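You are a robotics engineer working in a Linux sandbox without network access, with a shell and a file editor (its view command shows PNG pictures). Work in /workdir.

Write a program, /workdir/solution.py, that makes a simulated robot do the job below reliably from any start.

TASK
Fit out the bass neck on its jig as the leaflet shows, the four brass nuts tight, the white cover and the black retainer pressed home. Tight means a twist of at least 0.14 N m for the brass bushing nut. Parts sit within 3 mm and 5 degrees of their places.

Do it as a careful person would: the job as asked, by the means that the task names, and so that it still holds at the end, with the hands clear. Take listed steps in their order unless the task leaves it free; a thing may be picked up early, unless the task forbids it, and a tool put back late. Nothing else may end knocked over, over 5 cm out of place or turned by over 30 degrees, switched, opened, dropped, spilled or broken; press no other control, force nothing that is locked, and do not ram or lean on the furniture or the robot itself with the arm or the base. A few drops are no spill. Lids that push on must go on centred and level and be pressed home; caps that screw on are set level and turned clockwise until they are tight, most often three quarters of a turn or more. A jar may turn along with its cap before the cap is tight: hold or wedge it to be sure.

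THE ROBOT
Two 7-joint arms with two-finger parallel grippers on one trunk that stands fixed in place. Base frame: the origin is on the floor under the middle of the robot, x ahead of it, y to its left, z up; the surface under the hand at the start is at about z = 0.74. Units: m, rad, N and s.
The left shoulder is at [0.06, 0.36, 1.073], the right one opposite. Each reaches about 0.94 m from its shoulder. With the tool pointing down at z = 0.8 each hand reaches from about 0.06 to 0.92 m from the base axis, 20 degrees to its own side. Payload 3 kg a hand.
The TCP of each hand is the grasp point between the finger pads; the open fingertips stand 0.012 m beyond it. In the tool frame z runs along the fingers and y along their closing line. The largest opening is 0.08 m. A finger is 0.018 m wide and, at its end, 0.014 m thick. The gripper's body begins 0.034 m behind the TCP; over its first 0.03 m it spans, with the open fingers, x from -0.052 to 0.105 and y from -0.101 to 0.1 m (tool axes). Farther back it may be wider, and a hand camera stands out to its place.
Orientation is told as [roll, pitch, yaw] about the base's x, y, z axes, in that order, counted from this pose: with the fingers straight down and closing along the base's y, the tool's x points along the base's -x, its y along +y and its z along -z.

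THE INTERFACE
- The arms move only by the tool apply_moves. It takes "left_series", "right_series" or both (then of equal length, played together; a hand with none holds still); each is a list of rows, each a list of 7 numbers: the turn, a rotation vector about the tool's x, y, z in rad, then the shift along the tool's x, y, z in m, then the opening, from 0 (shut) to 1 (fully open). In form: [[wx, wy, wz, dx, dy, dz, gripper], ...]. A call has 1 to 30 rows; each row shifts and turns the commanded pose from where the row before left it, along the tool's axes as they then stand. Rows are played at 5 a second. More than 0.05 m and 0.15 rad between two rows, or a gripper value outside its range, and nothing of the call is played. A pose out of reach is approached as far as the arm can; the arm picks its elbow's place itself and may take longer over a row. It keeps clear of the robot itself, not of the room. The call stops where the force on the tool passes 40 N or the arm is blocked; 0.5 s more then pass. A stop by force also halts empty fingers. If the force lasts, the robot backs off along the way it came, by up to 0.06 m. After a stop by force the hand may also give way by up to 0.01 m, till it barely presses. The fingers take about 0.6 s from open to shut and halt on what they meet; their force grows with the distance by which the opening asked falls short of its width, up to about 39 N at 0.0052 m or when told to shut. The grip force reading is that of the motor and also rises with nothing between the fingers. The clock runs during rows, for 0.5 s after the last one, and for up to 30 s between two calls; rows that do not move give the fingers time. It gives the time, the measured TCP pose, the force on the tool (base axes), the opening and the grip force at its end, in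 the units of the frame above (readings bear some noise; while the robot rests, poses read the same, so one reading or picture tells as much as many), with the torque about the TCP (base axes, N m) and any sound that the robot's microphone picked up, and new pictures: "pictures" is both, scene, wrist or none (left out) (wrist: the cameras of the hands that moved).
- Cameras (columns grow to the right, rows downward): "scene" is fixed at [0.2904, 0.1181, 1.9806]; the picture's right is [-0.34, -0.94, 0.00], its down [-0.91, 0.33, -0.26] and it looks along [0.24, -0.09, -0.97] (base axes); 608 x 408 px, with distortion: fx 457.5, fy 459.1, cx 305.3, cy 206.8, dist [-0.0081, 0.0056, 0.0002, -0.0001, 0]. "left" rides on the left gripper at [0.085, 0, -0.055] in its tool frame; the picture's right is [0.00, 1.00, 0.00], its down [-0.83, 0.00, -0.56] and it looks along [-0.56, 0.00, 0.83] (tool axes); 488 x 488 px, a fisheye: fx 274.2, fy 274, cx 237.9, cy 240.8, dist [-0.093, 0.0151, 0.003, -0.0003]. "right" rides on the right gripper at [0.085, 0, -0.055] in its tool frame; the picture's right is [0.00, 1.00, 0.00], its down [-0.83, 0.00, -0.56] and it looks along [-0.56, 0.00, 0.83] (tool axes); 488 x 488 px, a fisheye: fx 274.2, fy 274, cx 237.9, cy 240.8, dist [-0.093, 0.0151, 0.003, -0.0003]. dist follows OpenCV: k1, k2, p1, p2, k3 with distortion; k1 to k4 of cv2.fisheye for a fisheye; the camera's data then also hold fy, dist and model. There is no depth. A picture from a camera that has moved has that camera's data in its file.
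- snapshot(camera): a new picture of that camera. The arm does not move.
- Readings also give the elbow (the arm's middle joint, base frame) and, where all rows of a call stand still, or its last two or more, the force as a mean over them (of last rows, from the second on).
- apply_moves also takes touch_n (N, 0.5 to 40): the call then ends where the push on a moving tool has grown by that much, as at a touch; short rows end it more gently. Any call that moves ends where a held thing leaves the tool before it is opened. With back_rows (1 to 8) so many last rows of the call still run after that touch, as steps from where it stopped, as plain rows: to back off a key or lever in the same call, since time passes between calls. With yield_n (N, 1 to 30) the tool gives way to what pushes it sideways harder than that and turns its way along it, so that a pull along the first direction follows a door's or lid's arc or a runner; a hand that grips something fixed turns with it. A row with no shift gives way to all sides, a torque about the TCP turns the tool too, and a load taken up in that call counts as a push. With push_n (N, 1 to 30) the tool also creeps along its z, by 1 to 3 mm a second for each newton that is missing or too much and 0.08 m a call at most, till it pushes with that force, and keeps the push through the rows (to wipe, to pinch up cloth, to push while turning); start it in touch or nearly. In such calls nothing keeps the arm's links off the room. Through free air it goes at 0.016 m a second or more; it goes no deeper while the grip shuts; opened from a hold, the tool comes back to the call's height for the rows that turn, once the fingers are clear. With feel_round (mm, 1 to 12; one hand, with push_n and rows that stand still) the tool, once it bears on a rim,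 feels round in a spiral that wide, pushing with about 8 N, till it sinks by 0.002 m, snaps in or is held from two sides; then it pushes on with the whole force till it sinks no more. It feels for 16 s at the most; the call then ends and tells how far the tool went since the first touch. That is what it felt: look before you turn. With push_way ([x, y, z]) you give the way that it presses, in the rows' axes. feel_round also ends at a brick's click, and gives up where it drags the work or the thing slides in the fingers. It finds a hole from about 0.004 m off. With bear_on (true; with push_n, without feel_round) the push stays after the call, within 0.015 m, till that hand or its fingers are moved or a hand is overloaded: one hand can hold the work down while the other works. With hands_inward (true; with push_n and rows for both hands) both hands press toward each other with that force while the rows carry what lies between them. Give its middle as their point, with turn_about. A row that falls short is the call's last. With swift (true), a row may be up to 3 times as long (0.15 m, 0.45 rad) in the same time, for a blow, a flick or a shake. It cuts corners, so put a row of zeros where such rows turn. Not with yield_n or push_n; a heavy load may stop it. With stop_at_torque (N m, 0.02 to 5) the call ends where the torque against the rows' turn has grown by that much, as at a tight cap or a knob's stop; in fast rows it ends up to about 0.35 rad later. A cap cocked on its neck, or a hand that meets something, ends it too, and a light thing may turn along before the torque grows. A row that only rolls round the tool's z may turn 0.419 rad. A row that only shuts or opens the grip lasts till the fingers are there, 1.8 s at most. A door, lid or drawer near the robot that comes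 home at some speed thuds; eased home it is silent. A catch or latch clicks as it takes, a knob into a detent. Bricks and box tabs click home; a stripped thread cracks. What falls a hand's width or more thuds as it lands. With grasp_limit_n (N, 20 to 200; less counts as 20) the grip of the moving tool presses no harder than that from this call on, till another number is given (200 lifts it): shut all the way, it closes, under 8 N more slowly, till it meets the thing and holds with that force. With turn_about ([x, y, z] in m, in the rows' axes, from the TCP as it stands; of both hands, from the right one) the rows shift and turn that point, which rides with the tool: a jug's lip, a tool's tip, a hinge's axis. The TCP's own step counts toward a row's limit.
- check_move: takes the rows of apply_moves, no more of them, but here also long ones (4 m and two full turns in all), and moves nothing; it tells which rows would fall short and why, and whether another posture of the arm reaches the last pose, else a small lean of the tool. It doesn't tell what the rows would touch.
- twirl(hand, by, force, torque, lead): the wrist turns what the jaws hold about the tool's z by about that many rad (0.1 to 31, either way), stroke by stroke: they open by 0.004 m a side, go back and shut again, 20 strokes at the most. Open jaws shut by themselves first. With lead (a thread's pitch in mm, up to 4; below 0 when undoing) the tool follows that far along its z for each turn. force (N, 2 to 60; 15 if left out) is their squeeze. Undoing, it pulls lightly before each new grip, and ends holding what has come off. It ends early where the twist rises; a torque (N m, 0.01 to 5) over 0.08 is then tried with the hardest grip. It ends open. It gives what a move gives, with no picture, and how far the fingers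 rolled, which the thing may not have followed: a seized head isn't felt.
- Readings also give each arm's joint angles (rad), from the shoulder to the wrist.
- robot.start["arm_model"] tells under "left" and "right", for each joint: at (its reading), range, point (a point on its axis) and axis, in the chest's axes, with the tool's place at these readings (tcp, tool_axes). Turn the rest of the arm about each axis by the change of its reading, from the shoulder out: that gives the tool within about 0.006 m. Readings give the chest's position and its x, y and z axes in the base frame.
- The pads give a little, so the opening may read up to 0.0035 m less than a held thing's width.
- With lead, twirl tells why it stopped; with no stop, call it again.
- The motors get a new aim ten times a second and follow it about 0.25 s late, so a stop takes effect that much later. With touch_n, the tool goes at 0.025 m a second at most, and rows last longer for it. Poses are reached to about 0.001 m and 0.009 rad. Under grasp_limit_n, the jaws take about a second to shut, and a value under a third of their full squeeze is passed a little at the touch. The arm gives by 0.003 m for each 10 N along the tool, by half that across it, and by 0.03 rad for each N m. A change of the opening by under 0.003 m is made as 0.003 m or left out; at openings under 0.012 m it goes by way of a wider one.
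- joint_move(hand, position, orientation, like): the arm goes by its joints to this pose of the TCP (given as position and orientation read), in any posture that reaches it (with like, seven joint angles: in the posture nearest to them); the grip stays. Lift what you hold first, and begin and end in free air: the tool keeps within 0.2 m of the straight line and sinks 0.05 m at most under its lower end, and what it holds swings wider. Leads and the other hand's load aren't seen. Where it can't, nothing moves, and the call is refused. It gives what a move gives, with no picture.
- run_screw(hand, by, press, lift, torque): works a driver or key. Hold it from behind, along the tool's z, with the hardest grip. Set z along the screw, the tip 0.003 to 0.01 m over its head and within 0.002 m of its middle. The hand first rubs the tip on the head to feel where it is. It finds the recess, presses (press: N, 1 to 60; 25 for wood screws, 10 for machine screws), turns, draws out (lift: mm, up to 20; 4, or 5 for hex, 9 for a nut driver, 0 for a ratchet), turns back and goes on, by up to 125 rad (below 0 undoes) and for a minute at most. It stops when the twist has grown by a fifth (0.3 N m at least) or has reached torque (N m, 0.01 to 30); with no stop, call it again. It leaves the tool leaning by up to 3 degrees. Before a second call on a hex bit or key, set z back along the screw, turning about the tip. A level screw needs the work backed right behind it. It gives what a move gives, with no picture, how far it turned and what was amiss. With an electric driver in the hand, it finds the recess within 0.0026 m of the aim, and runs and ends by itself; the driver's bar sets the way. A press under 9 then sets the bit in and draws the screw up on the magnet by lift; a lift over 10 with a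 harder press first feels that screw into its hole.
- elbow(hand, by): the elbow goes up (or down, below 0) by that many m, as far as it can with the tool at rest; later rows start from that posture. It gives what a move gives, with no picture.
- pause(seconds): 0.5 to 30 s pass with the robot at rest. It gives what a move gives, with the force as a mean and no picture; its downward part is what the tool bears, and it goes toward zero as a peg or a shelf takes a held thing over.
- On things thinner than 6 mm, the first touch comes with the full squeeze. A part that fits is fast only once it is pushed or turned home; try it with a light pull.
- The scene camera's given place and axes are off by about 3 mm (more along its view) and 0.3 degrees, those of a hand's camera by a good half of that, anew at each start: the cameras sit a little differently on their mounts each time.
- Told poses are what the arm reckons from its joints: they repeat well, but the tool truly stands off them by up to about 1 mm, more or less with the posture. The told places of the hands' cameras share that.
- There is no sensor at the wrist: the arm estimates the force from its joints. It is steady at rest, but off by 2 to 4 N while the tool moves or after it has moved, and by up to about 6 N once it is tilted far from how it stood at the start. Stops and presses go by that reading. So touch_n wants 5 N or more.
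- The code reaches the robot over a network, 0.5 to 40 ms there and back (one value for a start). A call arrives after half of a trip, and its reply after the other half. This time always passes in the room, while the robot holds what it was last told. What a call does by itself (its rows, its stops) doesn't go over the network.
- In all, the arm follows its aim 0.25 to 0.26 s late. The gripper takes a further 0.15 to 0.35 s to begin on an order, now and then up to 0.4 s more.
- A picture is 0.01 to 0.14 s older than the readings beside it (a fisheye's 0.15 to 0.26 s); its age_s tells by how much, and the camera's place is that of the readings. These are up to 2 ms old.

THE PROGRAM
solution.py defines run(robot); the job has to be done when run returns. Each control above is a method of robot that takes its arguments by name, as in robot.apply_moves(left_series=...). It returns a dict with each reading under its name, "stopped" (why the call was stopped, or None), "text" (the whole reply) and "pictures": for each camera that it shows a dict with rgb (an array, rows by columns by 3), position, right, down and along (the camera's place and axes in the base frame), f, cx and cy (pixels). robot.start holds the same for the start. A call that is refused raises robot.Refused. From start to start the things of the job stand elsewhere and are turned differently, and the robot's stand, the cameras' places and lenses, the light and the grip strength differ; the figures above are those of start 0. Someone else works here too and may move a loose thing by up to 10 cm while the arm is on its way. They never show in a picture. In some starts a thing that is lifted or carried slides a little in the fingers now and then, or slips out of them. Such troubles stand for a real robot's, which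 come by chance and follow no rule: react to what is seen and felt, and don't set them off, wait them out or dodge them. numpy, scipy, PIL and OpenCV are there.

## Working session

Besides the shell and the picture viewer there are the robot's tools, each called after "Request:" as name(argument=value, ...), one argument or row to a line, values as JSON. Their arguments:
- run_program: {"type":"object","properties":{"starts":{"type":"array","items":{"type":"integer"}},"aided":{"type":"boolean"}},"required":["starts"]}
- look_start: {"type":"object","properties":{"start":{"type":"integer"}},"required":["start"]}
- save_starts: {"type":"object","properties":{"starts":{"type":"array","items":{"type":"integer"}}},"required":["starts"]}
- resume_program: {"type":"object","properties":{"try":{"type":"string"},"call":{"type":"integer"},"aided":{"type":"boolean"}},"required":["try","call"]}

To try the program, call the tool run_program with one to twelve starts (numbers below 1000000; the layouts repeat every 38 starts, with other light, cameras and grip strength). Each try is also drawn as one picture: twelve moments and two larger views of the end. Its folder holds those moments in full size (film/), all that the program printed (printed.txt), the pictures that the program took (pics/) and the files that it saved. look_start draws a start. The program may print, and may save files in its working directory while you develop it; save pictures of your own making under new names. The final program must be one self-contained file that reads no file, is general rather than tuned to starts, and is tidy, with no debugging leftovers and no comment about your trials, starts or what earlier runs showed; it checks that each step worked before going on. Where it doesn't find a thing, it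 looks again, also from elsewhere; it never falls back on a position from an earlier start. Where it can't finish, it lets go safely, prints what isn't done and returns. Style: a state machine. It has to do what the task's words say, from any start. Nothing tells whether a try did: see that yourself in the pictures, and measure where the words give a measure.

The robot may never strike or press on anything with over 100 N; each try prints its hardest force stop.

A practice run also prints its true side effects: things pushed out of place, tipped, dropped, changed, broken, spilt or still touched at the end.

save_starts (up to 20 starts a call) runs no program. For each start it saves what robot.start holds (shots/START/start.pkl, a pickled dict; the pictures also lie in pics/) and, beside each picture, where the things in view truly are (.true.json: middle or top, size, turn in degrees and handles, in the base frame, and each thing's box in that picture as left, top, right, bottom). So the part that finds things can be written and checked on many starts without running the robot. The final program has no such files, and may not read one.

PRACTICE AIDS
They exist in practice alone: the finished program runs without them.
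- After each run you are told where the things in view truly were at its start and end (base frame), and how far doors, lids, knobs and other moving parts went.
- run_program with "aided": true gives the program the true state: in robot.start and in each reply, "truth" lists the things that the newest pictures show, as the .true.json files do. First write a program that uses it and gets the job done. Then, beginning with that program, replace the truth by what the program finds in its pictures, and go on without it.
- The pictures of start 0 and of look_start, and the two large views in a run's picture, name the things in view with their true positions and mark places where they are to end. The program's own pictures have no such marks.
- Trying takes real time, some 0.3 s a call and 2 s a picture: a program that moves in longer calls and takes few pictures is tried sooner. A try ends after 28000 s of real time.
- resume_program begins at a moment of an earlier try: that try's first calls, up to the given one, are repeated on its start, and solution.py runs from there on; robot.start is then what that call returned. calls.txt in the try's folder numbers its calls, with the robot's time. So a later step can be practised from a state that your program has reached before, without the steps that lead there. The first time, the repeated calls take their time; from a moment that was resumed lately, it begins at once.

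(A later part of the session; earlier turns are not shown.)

View /workdir/view/a.png

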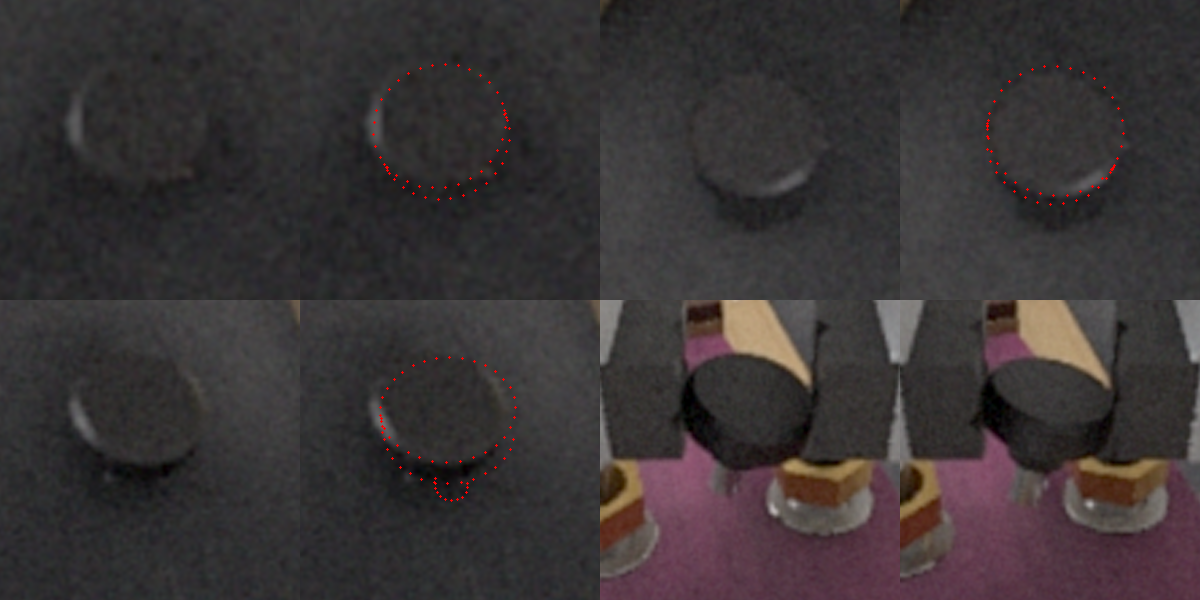

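```bash
cd /workdir && wc -l src/*.py && cat src/f_finder.py
```

```text
   181 src/a_geometry.py
    44 src/b_models.py
   195 src/c_camera.py
   208 src/d_hand.py
   190 src/e_scene.py
   305 src/f_finder.py
   215 src/g_planner.py
   298 src/h_bench.py
   681 src/i_skills.py
   158 src/j_job.py
  2475 total


# ---------------------------------------------------------------- finding the loose parts

def spread_directions(count):
    height, angle = 1 - (2 * np.arange(count) + 1) / count, np.arange(count) * math.pi * (3 - math.sqrt(5))
    return np.c_[np.sqrt(1 - height ** 2) * np.cos(angle), np.sqrt(1 - height ** 2) * np.sin(angle), height]


SIGHT_LINES = spread_directions(300)
LEANS = [turn(angle * np.array([math.cos(way), math.sin(way), 0])) for angle, count in ((0.3, 8), (0.6, 12))
         for way in np.arange(count) * 2 * math.pi / count]


class Kind:
    """A sort of loose part.

    rests are its directions that may point up when it lies still, period is the turn about its axis (degrees) after
    which it looks the same, lightness and warmth are the ranges of its tones.
    """

    def __init__(self, name, shape, count, rests, period, lightness, warmth):
        self.name, self.shape, self.count, self.period = name, shape, count, period
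        self.rests, self.lightness, self.warmth = unit(np.array(rests, float)), lightness, warmth
        self.filling = shape.filling(150)

    def outlines(self):
        """For each line of sight, an even choice of the edge points that show."""
        seen = [self.shape.seen_from(self.shape.middle + 0.2 * way) for way in SIGHT_LINES]
        return np.array([index[np.linspace(0, len(index) - 1, 48).astype(int)] for index in seen])

    @functools.cache
    def attitudes(self, leaning):
        """The axes that the part may have on level ground, or also leaning on something."""
        found = []
        for up in self.rests:
            axial = abs(up[2]) > 0.99
            for yaw in np.radians(np.arange(0, self.period if axial else 360, 10)):
                axes = turn(UP * yaw) @ turn_onto(up, UP)
                found += [axes] + [lean @ axes for lean in LEANS if leaning and axial]
        return np.array(found)

    def any_attitudes(self):
        """An even choice of all the axes that the part can have."""
        tilts = np.radians(range(0, 181, 10))
        ups = spread_directions(100) if self.period > 10 else np.c_[np.sin(tilts), 0 * tilts, np.cos(tilts)]
        return np.array([turn(UP * yaw) @ turn_onto(up, UP) for up in ups for yaw in np.radians(range(0, 360, 15))])

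    def rests_level(self, place):
        """Whether the part's pose is one that it may have on level ground."""
        return bool(np.abs(np.abs(self.rests[:, 2]) - abs(place[2, 2])).min() < 1e-4)


HEADS = Kind("machine head", MACHINE_HEAD, 4, [UP, (0, 1, -0.22), (0, -1, -0.22), (1, 0, -0.19), (-0.62, 0, -0.78)], 360,
             (0.1, 1.1), (-0.15, 0.28))
WASHERS = Kind("washer", WASHER, 4, [UP], 10, (0.1, 1.3), (-0.15, 0.45))
NUTS = Kind("brass nut", NUT, 4, [UP, (1, 0, 0)], 60, (-0.8, 1.5), (0.5, 1.5))
BONES = Kind("bone nut", BONE, 1, [UP, (0, 1, 0)], 180, (0.4, 1.6), (0.0, 0.35))
RETAINERS = Kind("retainer", RETAINER, 1, [UP, -UP, (0.89, 0, 0.455)], 10, (-1.2, 0.35), (-0.15, 0.3))
COVERS = Kind("cover", COVER, 1, [UP, -UP, (0, 0.6, 1), (0, -0.6, 1)], 360, (0.4, 1.7), (-0.1, 0.3))
KINDS = (HEADS, COVERS, BONES, NUTS, WASHERS, RETAINERS)

Sighting = collections.namedtuple("Sighting", "kind place score")
SURE, LIKELY = 0.62, 0.42


def peaks(plan, values, least):
    """The places where the values are highest for 12 mm around, the highest first."""
    top = (values > least) & (values >= cv2.dilate(values, plan.disc(12 * MM)))
    return list(plan.flat[top][np.argsort(-values[top])])


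def odd_spots(plan, pictures, terrain):
    """Places whose tones differ from those of the surface that should lie there."""
    level, surface = terrain.at(plan.flat), terrain.surface[terrain.cells(plan.flat)]
    even = cv2.morphologyEx(level, cv2.MORPH_GRADIENT, plan.disc(2 * MM)) < 1 * MM
    total, weights = np.zeros((2,) + level.shape, np.float32)
    for picture in pictures:
        tones, weight = plan.tones(picture, level, terrain)
        for sort in range(CLUTTER):
            mask = (weight > 0) & even & (surface == sort)
            if mask.sum() > 100:
                rest = (tones - np.median(tones[mask], 0)) / [0.3, 0.12, 0.06]
                for width in (25 * MM, 12 * MM):
                    plain = mask / (1 + (rest ** 2).sum(2)) ** 2
                    sums = cv2.GaussianBlur(np.dstack([rest * plain[..., None], plain]).astype(np.float32), (0, 0), width / plan.cell)
                    rest -= sums[..., :3] / (sums[..., 3:] + 0.02)
                total += mask * weight * np.minimum(np.linalg.norm(rest, axis=2), 2.5)
                weights += mask * weight
    total, weights = (cv2.GaussianBlur(one, (0, 0), 4 * MM / plan.cell) for one in (total, weights))
    return peaks(plan, total / (weights + 0.15), 0.5)


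def round_spots(plan, pictures, terrain):
    """Places above which a faint circle like the head of a standing retainer shows."""
    size = round(12 * MM / plan.cell)
    x, y = np.mgrid[-size:size + 1, -size:size + 1] * plan.cell
    ring = np.exp(-((np.hypot(x, y) - 9.4 * MM) / (0.7 * plan.cell)) ** 2)
    kernels = [ring * wave(2 * np.arctan2(y, x)) / ring.sum() for wave in (np.cos, np.sin)]
    found = []
    for level in (TABLE, BOARD_TOP):
        total, weights = 0, 0
        for picture in pictures:
            tones, weight = plan.tones(picture, level + 19.5 * MM, terrain)
            along, across = np.gradient(tones[..., 0])
            trust = cv2.erode(weight.astype(np.float32), np.ones((3, 3))) / (along ** 2 + across ** 2 + 0.025 ** 2)
            for wave, kernel in zip((along ** 2 - across ** 2, 2 * along * across), kernels):
                total = total + cv2.filter2D(wave * trust, -1, kernel)
            weights = weights + cv2.filter2D(weight, -1, ring / ring.sum())
        there = (np.abs(terrain.at(plan.flat) - level) < 2 * MM) & (terrain.surface[terrain.cells(plan.flat)] != CLUTTER)
        found.append(there * total / (weights + 0.5))
    return peaks(plan, np.max(found, 0).astype(np.float32), 0.1)


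def levels_near(terrain, spot, radius):
    """The heights of the surfaces round the spot, the widest first."""
    around = terrain.at(spot[:2] + radius * np.mgrid[-1:1:9j, -1:1:9j].reshape(2, -1).T)
    levels, counts = np.unique(around.round(4), return_counts=True)
    return levels[np.argsort(-counts)]


def slid(kind, middles, axes, span, pictures):
    """Slides the part sideways, in each attitude, to where its edges lie best on those of the pictures: scores, middles."""
    shape, steps = kind.shape, np.arange(-span, span + MM, max(2 * MM, span / 10))
    offsets = np.array([(x, y, 0) for x in steps for y in steps])
    score, amid = np.zeros((len(axes), len(offsets))), np.median(middles, 0)
    for picture in pictures:
        index = kind.outlines[(np.einsum("oji,oj->oi", axes, picture.eye - middles) @ SIGHT_LINES.T).argmax(1)]
        points = (shape.points[index] - shape.middle) @ axes.transpose(0, 2, 1) + middles[:, None]
        pixels = picture.project(points)
        along = picture.project(points + 0.1 * MM * shape.ways[index] @ axes.transpose(0, 2, 1)) - pixels
        normal = np.rint(np.arctan2(along[..., 1], along[..., 0]) * 8 / math.pi + 4).astype(int) % 8
        _, rows, columns = picture.edge_maps.shape
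        cells = (normal * rows * columns + np.rint(pixels) @ [1, columns]).astype(np.int32)
        shifts = (np.rint(picture.project(amid + offsets) - picture.project(amid)) @ [1, columns]).astype(np.int32)
        for column in cells.T:
            score += picture.edge_maps.take(column[:, None] + shifts, mode="clip")
    return score.max(1) / (len(pictures) * kind.outlines.shape[1]), middles + offsets[score.argmax(1)]


def guesses(kind, spot, pictures, terrain, anyhow):
    """Poses near the spot at which the part's edges would lie well on those of the pictures, the best first.

    With anyhow the part may have any attitude, and the best of a coarse choice are varied to find better ones.
    """
    shape, found, chance = kind.shape, [], np.random.default_rng(0)
    levels = levels_near(terrain, spot, 1.3 * shape.radius)
    in_pocket = kind is HEADS and np.isclose(levels_near(terrain, spot, 15 * MM), POCKET_FLOOR).any()
    levels = [POCKET_FLOOR, PLATE_TOP] if in_pocket else levels
    for level in levels[:2]:
        axes = kind.any_attitudes if anyhow else kind.attitudes(in_pocket if kind is HEADS else len(levels) > 1)
        middles = np.r_[spot[:2], level] - ((shape.corners - shape.middle) @ axes[:, 2].T).min(0)[:, None] * UP
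        scores, middles = slid(kind, middles, axes, np.clip(0.75 * shape.radius, 12 * MM, 30 * MM), pictures)
        for spread, count in ((0.12, 80), (0.06, 30)) if anyhow else ():
            best = np.repeat(np.argsort(-scores)[:count], 25)
            axes = turn(chance.normal(0, spread, (len(best), 3))) @ axes[best]
            scores, middles = slid(kind, middles[best] + chance.normal(0, 20 * MM * spread, (len(best), 1)) * UP, axes, 4 * MM, pictures)
        found += zip(scores, middles, axes)
    found.sort(key=lambda one: -one[0])
    return [pose(middle - one @ shape.middle, one) for score, middle, one in found[:300] if score > max(0.18, 0.75 * found[0][0])]


def floors_round(points, terrain, margin):
    return np.array([terrain.under(points + [x, y, 0]) for x in (-margin, margin) for y in (-margin, margin)])


def sunk(kind, place, terrain):
    """How deep the part would reach into what lies under it."""
    points = apply(place, kind.shape.points)
    return (floors_round(points, terrain, 2.5 * MM).min(0) - points[:, 2]).max()


def overhang(kind, place, terrain):
    """How far the part's weight would lie beyond the points at which it touches what lies under it."""
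    points = apply(place, kind.shape.points)
    touching = points[points[:, 2] < floors_round(points, terrain, 1.5 * MM).max(0) + 2.5 * MM]
    return ((touching - apply(place, kind.filling).mean(0))[:, :2] @ disc(2, sides=12).T).min(0, initial=1).max()


def could_stay(kind, place, terrain):
    """Whether the part is about in an attitude that it may have on level ground, or else has something to lean on."""
    points = apply(place, kind.shape.points)
    resting = np.abs(np.arccos(np.abs(kind.rests[:, 2])) - math.acos(min(abs(place[2, 2]), 1))).min() < 0.25
    return resting or floors_round(points, terrain, 3 * MM).max() > points[:, 2].min() + 2.5 * MM


def middle_of(kind, place):
    return apply(place, kind.shape.middle)


def is_level(place):
    return bool(abs(place[2, 2]) > 0.9999)


def tones_on(kind, place, pictures):
    """The tones that the pictures have where the part would be."""
    points = apply(place, kind.filling)
    return np.vstack([picture.sample(picture.project(points), picture.tones)[picture.shows(points)] for picture in pictures])


def tones_fit(kind, place, pictures):
    """Whether the part's own tones show at that place. No part is pink like the headstock or green like the plate."""
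    tones = tones_on(kind, place, pictures)
    if len(tones) < 10:
        return False
    (dim, bright), (_, warmth, greenness) = np.percentile(tones[:, 0], (40, 85)), np.median(tones, 0)
    if not -0.08 < greenness < (0.25 if kind is NUTS else 0.075):
        return False
    return bright > kind.lightness[0] and dim < kind.lightness[1] and kind.warmth[0] < warmth < kind.warmth[1]


def groove_depth(place, pictures):
    """How much darker the places of the bone nut's grooves are than the rest of that face; middling if it is hidden."""
    points = apply(place, np.array([[(x + beside, 0, 11.2) for x in (-15, -5, 5, 15)] for beside in (0, -2.5, 2.5)]) * MM)
    facing = [picture for picture in pictures if unit(picture.eye - place[:3, 3]) @ place[:3, 2] > 0.25]
    light = [picture.sample(picture.project(points), picture.tones)[..., 0] for picture in facing]
    return np.mean([np.median(one[1:].mean(0) - one[0]) for one in light]) if light else 0.07


def refine(kind, guess, pictures, terrain, level):
    """The sighting that a guess leads to, with the part kept on level ground at its height or left free."""
    loose = slack(2.5, 0.1, 0, 6) if level else slack(2.5, 1.5, 8, 8)
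    place = fit(kind.shape, guess, pictures, loose, (5, 3, 2, 2) + (2, 1.5) * (not level), terrain).place
    checks = [fit(kind.shape, place, [picture], slack(0.2, 0.2), (1.5,), terrain) for picture in pictures]
    whole = [len(kind.shape.seen_from(apply(inverse(place), picture.eye))) for picture in pictures]
    weights = np.minimum([one.count for one in checks] / np.maximum(0.7 * np.array(whole), 40), 1)
    if kind is WASHERS:
        weights *= [min(2 * abs(unit(picture.eye - place[:3, 3]) @ place[:3, 2]), 1) for picture in pictures]
    score = (weights @ [one.support for one in checks] + 0.1) / (weights.sum() + 0.4)
    score -= 0 if level else 0.11 if kind is WASHERS else 0.05
    score -= 0.06 * max(sunk(kind, place, terrain) / MM - 2.5, 0) + 0.04 * np.clip(overhang(kind, place, terrain) / MM - 1, 0, 3)
    return Sighting(kind, place, score * (could_stay(kind, place, terrain) and tones_fit(kind, place, pictures)))


def best_pictures(pictures, spot, terrain, count):
    """Those of the pictures that show the surroundings of the spot best."""
    points = np.r_[spot[:2], 0] + np.array([[0, 0, 0], [1, 1, 0], [1, -1, 0], [-1, 1, 0], [-1, -1, 0]]) * 8 * MM
    points[:, 2] = terrain.at(points) + 8 * MM
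    ranked = []
    for picture in pictures:
        shown = (picture.shows(points) & ~terrain.hides(points, picture.eye)).mean()
        way = picture.eye - points[0]
        if shown > 0.5 and np.linalg.norm(way) < 0.5 and way[2] > 0:
            ranked.append((np.linalg.norm(way) / shown / unit(way)[2] ** 0.5, picture))
    return [picture for _, picture in sorted(ranked, key=lambda pair: pair[0])[:count]]


def identify(kind, spot, pictures, terrain, thorough, former=None):
    """The best sighting of such a part near the spot; its score is 0 where there is none.

    If thorough, it is looked for in any attitude. former is a pose that it may still have.
    """
    views, found = best_pictures(pictures, spot, terrain, 4), [Sighting(kind, None, 0.0)]
    for anyhow in (False, True) if thorough else (False,):
        if not views or max(one.score for one in found) > SURE:
            break
        tried = {True: [], False: []}
        for guess in guesses(kind, spot, views, terrain, anyhow):
            resting, uneven = kind.rests_level(guess), len(levels_near(terrain, middle_of(kind, guess), kind.shape.radius)) > 1
            for level in [True] * resting + [False] * (uneven or not resting):
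                if len(tried[level]) < 3 - level and all(gap(guess, other)[1] > 0.4 for other in tried[level]):
                    if sunk(kind, guess, terrain) < 5 * MM:
                        tried[level].append(guess)
                        found += [refine(kind, guess, views, terrain, level)] if tones_fit(kind, guess, views) else []
    if views and former is not None and max(one.score for one in found) < SURE:
        found.append(refine(kind, former, views, terrain, kind.rests_level(former)))
    best = max(found, key=lambda one: one.score)
    if kind is BONES and best.score > 0:
        rolled = best.place @ pose([0, 0, 11.2 * MM], turn([math.pi, 0, 0]))
        return best._replace(place=max(best.place, rolled, key=lambda place: groove_depth(place, views)))
    return best


def find_parts(wanted, plan, pictures, terrain, last_seen, thorough):
    """Sightings of the wanted numbers of parts, on that part of the bench or where such a part was last seen.

    At so many of the oddest spots as thorough tells, parts are looked for in any attitude.
    """
    spots, found, terrain = odd_spots(plan, pictures, terrain)[:45], [], copy.deepcopy(terrain)

    def taken(points):
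        return terrain.surface[terrain.cells(points)] == CLUTTER

    def accept(one, least):
        if one.score > least and sunk(one.kind, one.place, terrain) < 5 * MM:
            points = apply(one.place, one.kind.filling)
            if np.mean(taken(points) & ~terrain.is_roofed(points)) < 0.2:
                found.append(one)
                terrain.add(one.kind.shape, one.place)

    for kind in filter(wanted.get, KINDS):
        enough, sightings = len(found) + wanted[kind], []
        circles = round_spots(plan, pictures, terrain)[:8] if kind is RETAINERS else []
        looks = [(middle_of(kind, last_seen[kind]), False, last_seen[kind])] if kind in last_seen else []
        looks += [(spot, False, None) for spot in circles + spots] + [(spot, True, None) for spot in spots[:thorough]]
        for spot, closely, former in looks:
            if len(found) < enough and (former is not None or not taken(spot)):
                sightings.append(identify(kind, spot, pictures, terrain, closely, former))
                accept(sightings[-1], SURE)
        for one in sorted(sightings, key=lambda one: -one.score):
            if len(found) < enough:
                accept(one, LIKELY)
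    return found
```

```bash
cd /workdir && cat src/g_planner.py
```

```text
# ---------------------------------------------------------------- ways to hold a part

NECKS = Kind("neck", NECK, 1, [UP], 360, None, None)

# A pinch: the spot between the pads and their closing directions (degrees) in the part's frame, the width there, how
# far the fingertips may reach past the spot (mm), a penalty, and whether the part can be put in its seat that way.
Pinch = collections.namedtuple("Pinch", "spot yaws width depths penalty fitting")
ALL_ROUND, ACROSS, ALONG = range(0, 360, 15), (90, 270), (0, 180)
PINCHES = {
    NECKS: [Pinch((x, 0, -2), ACROSS, 48, (4,), abs(x + 300) / 20, True) for x in (-300, -275, -325)],
    HEADS: [Pinch((0, 0, 26), ALL_ROUND, 13.7, (9, 5), 0, True), Pinch((0, 0, 8), ACROSS, 26, (6, 2), 1, False)]
    + [Pinch((0, y, 7), ALONG, 23.6, (4.5, 2), 1, False) for y in (-9, 9)],
    WASHERS: [Pinch((0, 0, 0.75), ALL_ROUND, 22.6, (3.75,), 0, True), Pinch((0, 0, 0.75), ALL_ROUND, 22.6, (0.75,), 2.5, True)],
    NUTS: [Pinch((0, 0, 4), range(0, 360, 60), 19, (2.5, 1.5, 0.5), 0, True),
           Pinch((0, 0, 4), range(15, 360, 30), 21.2, (2.5, 0.5), 0.8, True),
           Pinch((0, 0, 4), range(30, 360, 60), 21.9, (4, 2.5), 0.8, True)],
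    BONES: [Pinch((x, 0, 8.5), ACROSS, 5, (2.2, 1), abs(x) / 15, True) for x in (0, -10, 10)]
    + [Pinch((0, 0, 9.6), ACROSS, 5, (0.9,), 1, True), Pinch((0, 0, 5.6), ALONG, 40, (4, 1.7, 0.5), 0.5, False)],
    RETAINERS: [Pinch((0, 0, 17), ALL_ROUND, 18.8, (4.5, 2.2), 0, True), Pinch((0, 0, 11.6), ALL_ROUND, 9, (2,), 0.3, False),
                Pinch((0, 0, 5), ALL_ROUND, 4.9, (2.5,), 0.8, False)],
    COVERS: [Pinch((-10, 0, 8.25), ACROSS, 21.6, (3.2, 1.55), 0, True),
             Pinch((0.15, 0, 8.25), ALONG, 40.1, (4, 1.55), 0.3, False)],
}

# How a part is seated: how far above its final place it is let go (mm), how widely it is felt into place if it does not
# go straight down (mm), with what force, and whether it has pegs, which may land on the headstock's face.
Seating = collections.namedtuple("Seating", "release feel force pegs")
SEATING = {NECKS: Seating(0, 0, 0, False), HEADS: Seating(0, 3, 8, False), WASHERS: Seating(3.5, 2, 6, False),
           NUTS: Seating(6.3, 0, 0, False), BONES: Seating(0, 2, 8, False), RETAINERS: Seating(2, 0, 0, True),
           COVERS: Seating(2, 2, 12, True)}

# How far a part may lean (rad) when it is set down, and still right itself.
SWAY = {HEADS: 0.34, WASHERS: 1.1, NUTS: 0.7, BONES: 0.22, RETAINERS: 0, COVERS: 0}

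# A grip: the tool's pose in the part's frame, the width, a penalty, and whether it serves for seating.
Grip = collections.namedtuple("Grip", "tool width penalty fitting")


def opening_for(width):
    return width + 6 * MM if width < 45 * MM else 70 * MM


@functools.cache
def grips_of(kind):
    """Every grip in which only the pads meet the part."""
    grips = []
    for pinch in PINCHES[kind]:
        spot, width = np.array(pinch.spot) * MM, pinch.width * MM
        for yaw, pitch in itertools.product(pinch.yaws, range(0, 360, 5)):
            axes = pointing(math.radians(yaw - 90), math.radians(pitch))
            points = (kind.shape.points - spot) @ axes / MM
            wide = np.abs(points[:, 1]) > pinch.width / 2 + 0.7
            for depth, side in itertools.product(pinch.depths, (0, -6, 6)):
                x, z = np.abs(points[:, 0] + side), points[:, 2] + 12 - depth
                if not (wide & (x < 10) & (z < 12.3) | (x < 21) & (z < -31)).any():
                    penalty = pinch.penalty + 0.15 * (pinch.depths[0] - depth) + 0.05 * abs(side)
                    grips.append(Grip(pose(spot - axes @ [side, 0, 12 - depth] * MM, axes), width, penalty, pinch.fitting))
    return grips


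# ---------------------------------------------------------------- room for the hands

def skin(boxes, spacing):
    """Points over the faces of the boxes."""
    found = []
    for low, high in boxes:
        grid = np.stack(np.meshgrid(*(np.linspace(a, b, math.ceil((b - a) / spacing) + 1) for a, b in zip(low, high))), -1)
        found.append(grid[((grid == low) | (grid == high)).any(-1)])
    return np.vstack(found)


def swept_fingers(width, opening):
    """The boxes that the fingers pass through from one width to the other."""
    both = np.array([finger_boxes(width), finger_boxes(opening)])
    return np.stack([both[:, :, 0].min(0), both[:, :, 1].max(0)], 1)


BODY_SKIN, NO_LOAD = skin(BODY_BOXES, 12 * MM), np.zeros((0, 3))


class Room:
    """Tells where the hand fits among the things of a terrain."""

    def __init__(self, terrain):
        self.terrain = terrain
        self.grown = functools.cache(lambda margin: terrain.grown(margin * MM))

    def headroom(self, margin, tools, points):
        """How far the lowest of the tool's points stays above things widened by the margin (mm), at each of the poses."""
        placed = points @ tools[:, :3, :3].transpose(0, 2, 1) + tools[:, None, :3, 3]
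        return (placed[..., 2] - self.grown(margin).at(placed)).min(1)

    def crowding(self, tools, width):
        """How close the hand comes to things when it grips that width at these poses; infinite where it would hit them."""
        boxes, cost = swept_fingers(width, opening_for(width)), np.full(len(tools), np.inf)
        fingers, free = skin(boxes, 4 * MM), np.arange(len(tools))
        for margin, points, least in ((1, skin(boxes, 1), -0.2), (4, skin(BODY_BOXES, 1), 3), (1, fingers, -0.2), (4, BODY_SKIN, 3)):
            free = free[self.headroom(margin, tools[free], points) > least * MM]
        opened = skin(finger_boxes(opening_for(width)), 4 * MM)
        cost[free] = sum(toll * (self.headroom(margin, tools[free], points) < least * MM)
                         for margin, points, least, toll in ((2, opened, -0.2, 1), (4, opened, -0.2, 0.5), (9, BODY_SKIN, 6, 1)))
        return cost

    def in_free_air(self, tools, opening, load=NO_LOAD):
        """By how much the hand and its load have more than enough height at these poses."""
        points = np.vstack([skin(finger_boxes(opening), 9 * MM), BODY_SKIN, load])
        return self.headroom(9, np.array(tools), points) - 12 * MM

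    def route(self, hand, target, load):
        """Stations that take the hand over everything to the target: up, across and down."""
        routes = []
        for pull in (0, 0.06, -0.08, 0.12, 0.2):
            corners = [hand.aim] + [hand.drawn_in(end, pull) for end in (hand.aim, target) if pull] + [target]
            way = np.array([one for a, b in itertools.pairwise(corners) for one in hand.between(a, b, hand.rows_needed(a, b, 0.07))])
            spare = self.in_free_air(way, max(hand.opening, hand.width), load)
            height = max(way[spare < 0, 2, 3] - spare[spare < 0], default=0)
            way[:, 2, 3] = np.maximum(way[:, 2, 3], height)
            stations = [shifted(corner, UP * max(height - corner[2, 3], 0)) for corner in corners] + [target]
            legs = [gap(a, b) for a, b in itertools.pairwise([hand.aim] + stations)]
            length = sum(far for far, _ in legs) + (hand.spare_reach(way).min() < 3 * MM)
            routes.append((length, [station for station, leg in zip(stations, legs) if max(leg) > 0.5 * MM] or [target]))
            if length < gap(hand.aim, target)[0] + 0.15:
                break
        return min(routes, key=lambda route: route[0])[1]

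    def viewpoints(self, hand, spot, distance, count):
        """The cost and the poses of so many clear views of the spot from different sides."""
        ranges, yaws, pitches = (1, 1.35, 1.7), np.radians(range(0, 360, 30)), (-0.2, 0.1, 0.35)
        choices = list(itertools.product(ranges, yaws, pitches))
        tools = np.array([camera_on(spot, distance * far, yaw, pitch) for far, yaw, pitch in choices])
        eyes = (tools @ CAMERA_SEAT)[:, :3, 3]
        around = spot + np.array([[0, 0, 0], [1, 1, 0], [1, -1, 0], [-1, 1, 0], [-1, -1, 0]]) * 8 * MM
        around[:, 2] = np.maximum(around[:, 2], self.terrain.at(around))
        hidden = np.array([self.terrain.hides(around, eye).mean() for eye in eyes])
        turning = np.abs(hand.wrist(tools) - hand.wrist(hand.aim))
        cost = hand.strain(tools) + 5 * hidden + 0.1 * turning + [2 * (far - 1) - 1.5 * pitch for far, _, pitch in choices]
        cost[self.in_free_air(tools, 0.08) < 0] = np.inf
        total, chosen = 0, []
        for _ in range(count):
            best = cost.argmin()
            total += cost[best]
            chosen.append(tools[best])
            cost += 20 * np.maximum(unit(eyes - spot) @ unit(eyes[best] - spot) - 0.75, 0)
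        return total, chosen


# ---------------------------------------------------------------- choosing hands and grips

Hold = collections.namedtuple("Hold", "cost hand grip place")

# The poses at which the right and the left hand meet, tip to tip, to pass a part on.
MEETING = {"right": pose([0.4, 0, 0.97], pointing(math.pi / 2, -math.pi / 2)),
           "left": pose([0.4, 0, 0.97], turn([-math.pi / 2, 0, 0]) @ pointing())}


def distrust(tools, shunned):
    """A cost for each of the poses that is turned much like one of those that are shunned."""
    return sum(1.5 * ((tools[..., :3, :3] * tool[:3, :3]).sum((-1, -2)) > 2.85) for tool in shunned)


def holds(hand, grips, places, room, shunned=()):
    """The grips in which the hand can have the part at one of the places, each with the best of them; the best first."""
    found = []
    for width in sorted({grip.width for grip in grips}):
        alike = [grip for grip in grips if grip.width == width]
        tools = np.array(places)[None] @ np.array([grip.tool for grip in alike])[:, None]
        cost = hand.strain(tools) + 0.4 * (hand.side == "left") + distrust(tools, shunned)
        possible = np.isfinite(cost) & (cost <= np.sort(cost, 1)[:, min(7, len(places) - 1), None])
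        cost[~possible] = np.inf
        cost[possible] += room.crowding(tools[possible], width)
        found += [Hold(row.min() + grip.penalty, hand, grip, places[row.argmin()])
                  for grip, row in zip(alike, cost) if np.isfinite(row.min())]
    return sorted(found, key=lambda hold: hold.cost)


def best_carry(picks, goals, room, seating):
    """Of the picks, the one whose grip also serves best at one of the goals: (cost, pick, put), or None."""
    picks, best = [pick for pick in picks if pick.grip.fitting or not seating], None
    for first in range(0, len(picks), 60):
        if best and picks[first].cost > best[0]:
            break
        for hand in {pick.hand: None for pick in picks[first:first + 60]}:
            batch = {id(pick.grip): pick for pick in picks[first:first + 60] if pick.hand is hand}
            for put in holds(hand, [pick.grip for pick in batch.values()], goals, room):
                pick = batch[id(put.grip)]
                cost = pick.cost + put.cost - put.grip.penalty
                best = (cost, pick, put) if not best or cost < best[0] else best
    return best


def fingers_clash(a, b, margin):
    """Whether two hands come within the margin (mm) of each other when they hold a part in these grips."""
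    points = apply(inverse(a.tool) @ b.tool, skin([*swept_fingers(b.width, opening_for(b.width)), BODY_BOXES[0]], 3 * MM))
    boxes = [*swept_fingers(a.width, opening_for(a.width)), *BODY_BOXES]
    return any(((points > low - margin * MM) & (points < high + margin * MM)).all(1).any() for low, high in boxes)


def best_handover(picks, puts):
    """The pick and the put with the other hand whose grips lie best for passing the part on: (cost, pick, put), or None."""
    pairs = []
    for giver, taker in (("right", "left"), ("left", "right")):
        givers, takers = ([hold for hold in group if hold.hand.side == side][:1500] for group, side in ((picks, giver), (puts, taker)))
        if givers and takers:
            facing = (inverse(MEETING[giver]) @ MEETING[taker])[:3, :3]
            wanted = np.array([(hold.grip.tool[:3, :3] @ facing).ravel() for hold in givers])
            off = np.arccos(np.clip((wanted @ np.array([hold.grip.tool[:3, :3].ravel() for hold in takers]).T - 1) / 2, -1, 1))
            cost = np.add.outer([hold.cost for hold in givers], [hold.cost for hold in takers]) + np.where(off < 0.85, off, np.inf)
            for i, j in zip(*np.unravel_index(np.argsort(cost, None)[:300], cost.shape)):
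                pairs += [(cost[i, j], givers[i], takers[j])] if np.isfinite(cost[i, j]) else []
    pairs.sort(key=lambda pair: pair[0])
    found = (next(((cost + toll, a, b) for cost, a, b in pairs if not fingers_clash(a.grip, b.grip, margin)), None)
             for margin, toll in ((1.5, 0), (0.3, 1)))
    return min(filter(None, found), key=lambda pair: pair[0], default=None)
```

```bash
cd /workdir && cat src/h_bench.py
```

```text
# ---------------------------------------------------------------- what is known of the bench

FASTENED = (NUTS, RETAINERS, COVERS)


class Part:
    """A thing of the kit and where it is."""

    def __init__(self, kind, place):
        self.kind, self.place = kind, place

    @property
    def middle(self):
        return middle_of(self.kind, self.place)


class Seat:
    """Where a part is to be put (mm): on the jig for machine heads and the neck, on the neck for the rest."""

    def __init__(self, kind, x, y, z, yaw=0.0):
        self.kind, self.local = kind, pose(np.array([x, y, z]) * MM, yaw=yaw)
        self.part, self.fastened = None, False


def likenesses(kind):
    """The poses in a part's own frame that it may take just as well in its seat."""
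    turns = [pose(yaw=yaw) for yaw in np.radians(range(0, 360, 15 if kind.period < 180 else kind.period))]
    flip = pose(2 * kind.shape.middle, turn([math.pi, 0, 0]))
    return turns + [one @ flip for one in turns if kind in (WASHERS, NUTS)]


def on_table(kind, spot, axes):
    """The pose with these axes in which such a part touches the table, its middle over the spot."""
    return pose([*(spot[:2] - (axes @ kind.shape.middle)[:2]), TABLE - (kind.shape.corners @ axes[2]).min()], axes)


class Bench:
    """The fixed things, the loose parts and the seats. failures holds the spots at which steps went wrong."""

    def __init__(self, jig, leaflet):
        self.jig, self.leaflet, self.board, self.corner, self.neck = jig, leaflet, None, None, None
        self.loose, self.last_seen, self.failures, self.passed_over = [], {}, [], []
        self.seats = [Seat(HEADS, x, y, (POCKET_FLOOR - PLATE_TOP) / MM, math.copysign(math.pi / 2, y)) for x, y in POSTS]
        self.seats += [Seat(NECKS, 0, 0, (HEAD_TOP - PLATE_TOP) / MM)]
        self.seats += [Seat(kind, x, y, z) for kind, z in ((WASHERS, 0.5), (NUTS, 2)) for x, y in POSTS]
        self.seats += [Seat(BONES, SLOT_X, 0, SLOT_FLOOR, math.pi / 2), Seat(RETAINERS, 0, 0, -8), Seat(COVERS, COVER_X, 0, -6.7)]

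    def place_of(self, seat):
        return (self.jig if seat.kind in (HEADS, NECKS) else self.neck.place) @ seat.local

    def goals(self, seat):
        """The poses at which a part may be let go at its seat."""
        place = shifted(self.place_of(seat), UP * SEATING[seat.kind].release * MM)
        return [place @ likeness for likeness in likenesses(seat.kind)]

    def open_seats(self, kind):
        return [seat for seat in self.seats if seat.kind is kind and not seat.part]

    def lying(self, kind):
        return [part for part in self.loose if part.kind is kind]

    def missing(self):
        """How many parts of each kind are neither seated nor known to lie about."""
        counts = {kind: len(self.open_seats(kind)) - len(self.lying(kind)) for kind in KINDS}
        return {kind: count for kind, count in counts.items() if count > 0}

    def sits_in(self, part, seat):
        """Whether the part lies as it should in the seat; a nut, or a part still to be pressed, may stand higher."""
        higher = {NUTS: 8.5, RETAINERS: 4.5, COVERS: 4.5}.get(part.kind, 2) * MM
        for likeness in likenesses(part.kind):
            off = inverse(self.place_of(seat) @ likeness) @ part.place
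            height = (part.middle - middle_of(part.kind, self.place_of(seat)))[2]
            if np.linalg.norm(off[:2, 3]) < 2.5 * MM and height < higher and tilt_of(off) < 0.14 and abs(yaw_of(off)) < 0.14:
                return True
        return False

    def enter(self, part):
        """Books a part that was seen, as seated or as loose."""
        seat = next((seat for seat in self.open_seats(part.kind) if self.sits_in(part, seat)), None)
        if seat:
            seat.part = part
        else:
            self.loose.append(part)

    def strike_off(self, part):
        """Forgets a loose part, all but the place where it was."""
        self.loose.remove(part)
        self.last_seen[part.kind] = part.place

    def unseat(self, seat):
        """Books the part in the seat as loose."""
        self.loose.append(seat.part)
        seat.part = None

    def shift_board(self, place):
        """Books a new place for the board and for the parts on it."""
        for part in self.loose:
            if (np.abs(apply(inverse(self.board), part.middle)) <= BOARD.corners.max(0))[:2].all():
                part.place = place @ inverse(self.board) @ part.place
        self.board = place

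    def note_failure(self, spot):
        """A loose part at which three steps have failed may be a false sighting: the search passes over it for a while."""
        self.failures.append(spot)
        for part in list(self.loose):
            if sum(np.linalg.norm((part.middle - one)[:2]) < 8 * MM for one in self.failures) > 2:
                self.loose.remove(part)
                self.passed_over.append(part)

    def is_done(self, kind):
        return all(seat.part and (seat.fastened or kind not in FASTENED) for seat in self.seats if seat.kind is kind)

    def terrain(self, without=None, foreseen=False):
        """The map of all that is known, but for one part; if foreseen, with the machine heads and the neck on the jig."""
        terrain = Terrain()
        things = [(JIG_BASE, self.jig, WOOD), (PLATE_RIBS, self.jig, PAINT), (CRADLE, self.jig, CLUTTER), (LEAFLET, self.leaflet, CLUTTER)]
        things += [(BOARD, self.board, WOOD)] * (self.board is not None)
        if foreseen:
            things += [(seat.kind.shape, self.place_of(seat), CLUTTER) for seat in self.seats if seat.kind in (HEADS, NECKS)]
        elif self.neck and self.neck is not without:
            things += [(NECK, self.neck.place, CLUTTER if self.open_seats(NECKS) else (LACQUER, FRETS, FRETS))]
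        for part in self.loose + [seat.part for seat in self.seats if seat.part]:
            if part is not without and part is not self.neck and not (foreseen and part.kind is HEADS):
                things += [(part.kind.shape, part.place, CLUTTER)]
        for thing in things:
            terrain.add(*thing)
        return terrain

    def bears(self, spot):
        """Whether the spot lies well within the table's edges."""
        return (spot[:2] > self.corner + 30 * MM).all()

    def around(self, spot, radius):
        """The plan of the table round the spot."""
        return Plan(np.maximum(spot[:2] - radius, self.corner + 8 * MM), np.maximum(spot[:2], self.corner) + radius, 1.5 * MM)

    def free_spots(self, part):
        """Some roomy spots on the table in front of the jig that will stay free."""
        now, later = self.terrain(part).height, self.terrain(part, foreseen=True).height
        spots = Plan(self.corner + 40 * MM, self.jig[:2, 3] + [0.1, 0.4], 15 * MM).flat.reshape(-1, 2)
        cost = np.linalg.norm(spots - [0.45, self.jig[1, 3] - 0.05], axis=1)
        for free, enough in ((np.maximum(now, later) < TABLE + MM, 55), (later < TABLE + 38 * MM, 115)):
            room = cv2.distanceTransform(free.astype(np.uint8), cv2.DIST_L2, 5)[Terrain.cells(spots)]
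            cost += np.maximum(1 - room / enough, 0) * 2
        chosen = []
        for _ in range(3):
            chosen.append(spots[cost.argmin()])
            cost[np.linalg.norm(spots - chosen[-1], axis=1) < 50 * MM] = np.inf
        return chosen

    def resting_places(self, part, up=UP, lean=0.0):
        """Poses in which the part could be set down on a free spot with that direction of its own up, or leaning from it."""
        widest = 60 if part.kind is COVERS and up is UP else 180
        yaws = yaw_of(self.jig) + np.radians(range(-widest, widest + 1, 30))
        leans = [turn(lean * way) for way in np.array([(1, 0, 0), (-1, 0, 0), (0, 1, 0), (0, -1, 0)])[:4 if lean else 1]]
        return [on_table(part.kind, spot, turn(UP * yaw) @ leant @ turn_onto(up, UP))
                for spot, yaw, leant in itertools.product(self.free_spots(part), yaws, leans)]


# ---------------------------------------------------------------- plans for one part

# How a part gets on: the pick, the put (with the other hand if it is passed on), and the seat or None for a free spot.
Move = collections.namedtuple("Move", "cost part pick put seat")
# How a part is dragged out of a tight place: by which hand, from which pose of its shut fingers on the part, how far.
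Drag = collections.namedtuple("Drag", "cost part hand tool shift")


class Planner:
    """Finds the hands and grips by which parts get to their seats, if need be by way of the table or the other hand."""

    def __init__(self, hands, bench, failed=()):
        self.hands, self.bench, self.failed = hands, bench, failed

    def shunned(self, part):
        return [tool for tool in self.failed if np.linalg.norm(tool[:3, 3] - part.middle) < 40 * MM]

    def picks(self, part, room):
        """The holds in which the part can be picked up. The neck is for the left hand, so that the arms need not cross."""
        hands = [hand for hand in self.hands if hand.side == "left" or part.kind is not NECKS]
        found = [hold for hand in hands for hold in holds(hand, grips_of(part.kind), [part.place], room, self.shunned(part))]
        return sorted(found, key=lambda hold: hold.cost)

    def to_seat(self, parts, seat):
        """The best move that takes one of the parts straight to the seat, or None."""
        moves = []
        for part in parts:
            room = Room(self.bench.terrain(part))
            found = best_carry(self.picks(part, room), self.bench.goals(seat), room, True)
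            moves += [Move(found[0], part, *found[1:], seat)] if found else []
            if found and found[0] < 0.9:
                break
        return min(moves, key=lambda move: move.cost, default=None)

    def aside(self, part, picks, room):
        """The best move that stands the part up on a free spot, or None."""
        moves = []
        for share in (0, 0.5, 1) if SWAY[part.kind] else (0,):
            found = best_carry(picks, self.bench.resting_places(part, lean=share * SWAY[part.kind]), room, False)
            moves += [Move(found[0] + 0.4 * share, part, *found[1:], None)] if found else []
        return min(moves, key=lambda move: move.cost, default=None)

    def whole_cost(self, move, room, seat):
        """What it takes to get the part to the seat if this move comes first."""
        cost = move.cost + 1.5 * (move.put.hand is not move.pick.hand)
        if move.seat:
            return cost
        kind, place = move.part.kind, move.put.place
        stood = Part(kind, on_table(kind, middle_of(kind, place), turn_onto(place[:3, 2], UP) @ place[:3, :3]))
        onward = best_carry(self.picks(stood, room), self.bench.goals(seat), room, True)
        return cost + 0.8 + (onward[0] if onward else 10)

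    def as_it_lies(self, part, picks, room):
        """The best move that lays the part on a free spot, shifted or turned but on the same side as now, or None."""
        up = max(part.kind.rests, key=lambda up: up @ part.place[2, :3])
        places = [place for place in self.bench.resting_places(part, up) if (np.array(gap(place, part.place)) > (0.06, 0.7)).any()]
        found = best_carry(picks, places, room, False)
        return found and Move(found[0], part, *found[1:], None)

    def passed_on(self, part, picks, room, seat):
        """The best move by which one hand passes the part to the other for the seat or a free spot, or None."""
        grips = [grip for grip in grips_of(part.kind) if grip.fitting]
        for goals, goal in ((self.bench.goals(seat), seat), (self.bench.resting_places(part), None)):
            found = best_handover(picks, sorted((put for hand in self.hands for put in holds(hand, grips, goals, room)),
                                                key=lambda put: put.cost))
            if found:
                return Move(found[0], part, *found[1:], goal)
        return None

    def presses(self, part, room):
        """The poses at which the shut fingers can press on the part, and their costs. Level fingertips hold it best."""
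        top = np.r_[part.middle[:2], apply(part.place, part.kind.shape.points)[:, 2].max()]
        choices = np.array(list(itertools.product(np.radians(range(0, 360, 15)), np.arange(-4, 5) * 0.22, (0, -6, 6))))
        tools = np.array([pose(top, yaw=yaw) @ pose([side * MM, 0, 0], pointing(0, pitch)) @ pose([9 * MM * np.sign(pitch), 0, -12 * MM])
                          for yaw, pitch, side in choices])
        costs = (choices[:, 1] != 0) + 0.05 * np.abs(choices[:, 2]) + distrust(tools, self.shunned(part))
        possible = np.isfinite(room.crowding(tools, 0))
        return tools[possible], costs[possible]

    def dragged(self, part, room):
        """The best way to drag the part along the bench to where it can be gripped, or None. Narrow parts go lengthwise."""
        (tools, tolls), drags = self.presses(part, room), []
        sunk_now = max(sunk(part.kind, part.place, room.terrain), 0)
        for angle in yaw_of(self.bench.jig) + np.radians(range(0, 360, 15)) if len(tools) else ():
            way = np.array([math.cos(angle), math.sin(angle), 0])
            costs, tipping = np.zeros((2, len(tools))), abs(way @ part.place[:3, 1]) * (part.kind in (COVERS, BONES))
            for step in range(21):
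                shift = step * 8 * MM * way
                place, moved = shifted(part.place, shift), pose(shift) @ tools
                costs = np.maximum(costs, [hand.strain(moved) + tolls for hand in self.hands])
                open_to = np.isfinite(costs).any(0)
                costs[:, open_to] += np.where(np.isfinite(room.crowding(moved[open_to], 0)), 0, np.inf)
                blocked = sunk(part.kind, place, room.terrain) > sunk_now + MM or not self.bench.bears(part.middle + shift)
                if blocked or np.isinf(costs.min()):
                    break
                picks = self.picks(Part(part.kind, place), room) if step in (2, 3, 6, 10, 15, 20) else []
                if picks:
                    hand, tool = np.unravel_index(costs.argmin(), costs.shape)
                    fall = max(room.terrain.under(part.middle) - room.terrain.under(part.middle + shift), 0)
                    cost = costs.min() + picks[0].cost + tipping + 0.06 * step + fall / (15 * MM)
                    drags.append(Drag(cost, part, self.hands[hand], tools[tool], shift))
                    if picks[0].cost < 1:
                        break
        return min(drags, key=lambda drag: drag.cost, default=None)

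    def next_move(self, parts, seat):
        """The move that best brings one of the parts nearer to the seat, or None."""
        direct = self.to_seat(parts, seat)
        if direct and direct.cost < 3:
            return direct
        for part in [direct.part] if direct else parts:
            room = Room(self.bench.terrain(part))
            picks = self.picks(part, room)
            moves = filter(None, (direct, self.aside(part, picks, room), self.passed_on(part, picks, room, seat)))
            move = min(moves, key=lambda move: self.whole_cost(move, room, seat), default=None)
            move = move or self.as_it_lies(part, picks, room) or self.dragged(part, room)
            if move:
                return move
        return None

    def clearing_move(self):
        """A move for a part that would be hard to get at once the machine heads and the neck are on the jig, or None."""
        for part in self.bench.loose:
            if abs(apply(inverse(self.bench.jig), part.middle)[1]) < 0.16:
                room, future = Room(self.bench.terrain(part)), Room(self.bench.terrain(part, foreseen=True))
                points = apply(part.place, part.kind.shape.points)
                overhung = future.grown(4).at(points) > np.maximum(room.grown(4).at(points), points[:, 2])
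                later = [] if overhung.any() else self.picks(part, future)
                if later and later[0].cost < 1.5:
                    continue
                picks = self.picks(part, room)
                if not later or picks and later[0].cost > picks[0].cost + 1:
                    move = self.aside(part, picks, room) or self.as_it_lies(part, picks, room)
                    move = move or not later and self.dragged(part, room)
                    if move:
                        return move
        return None
```

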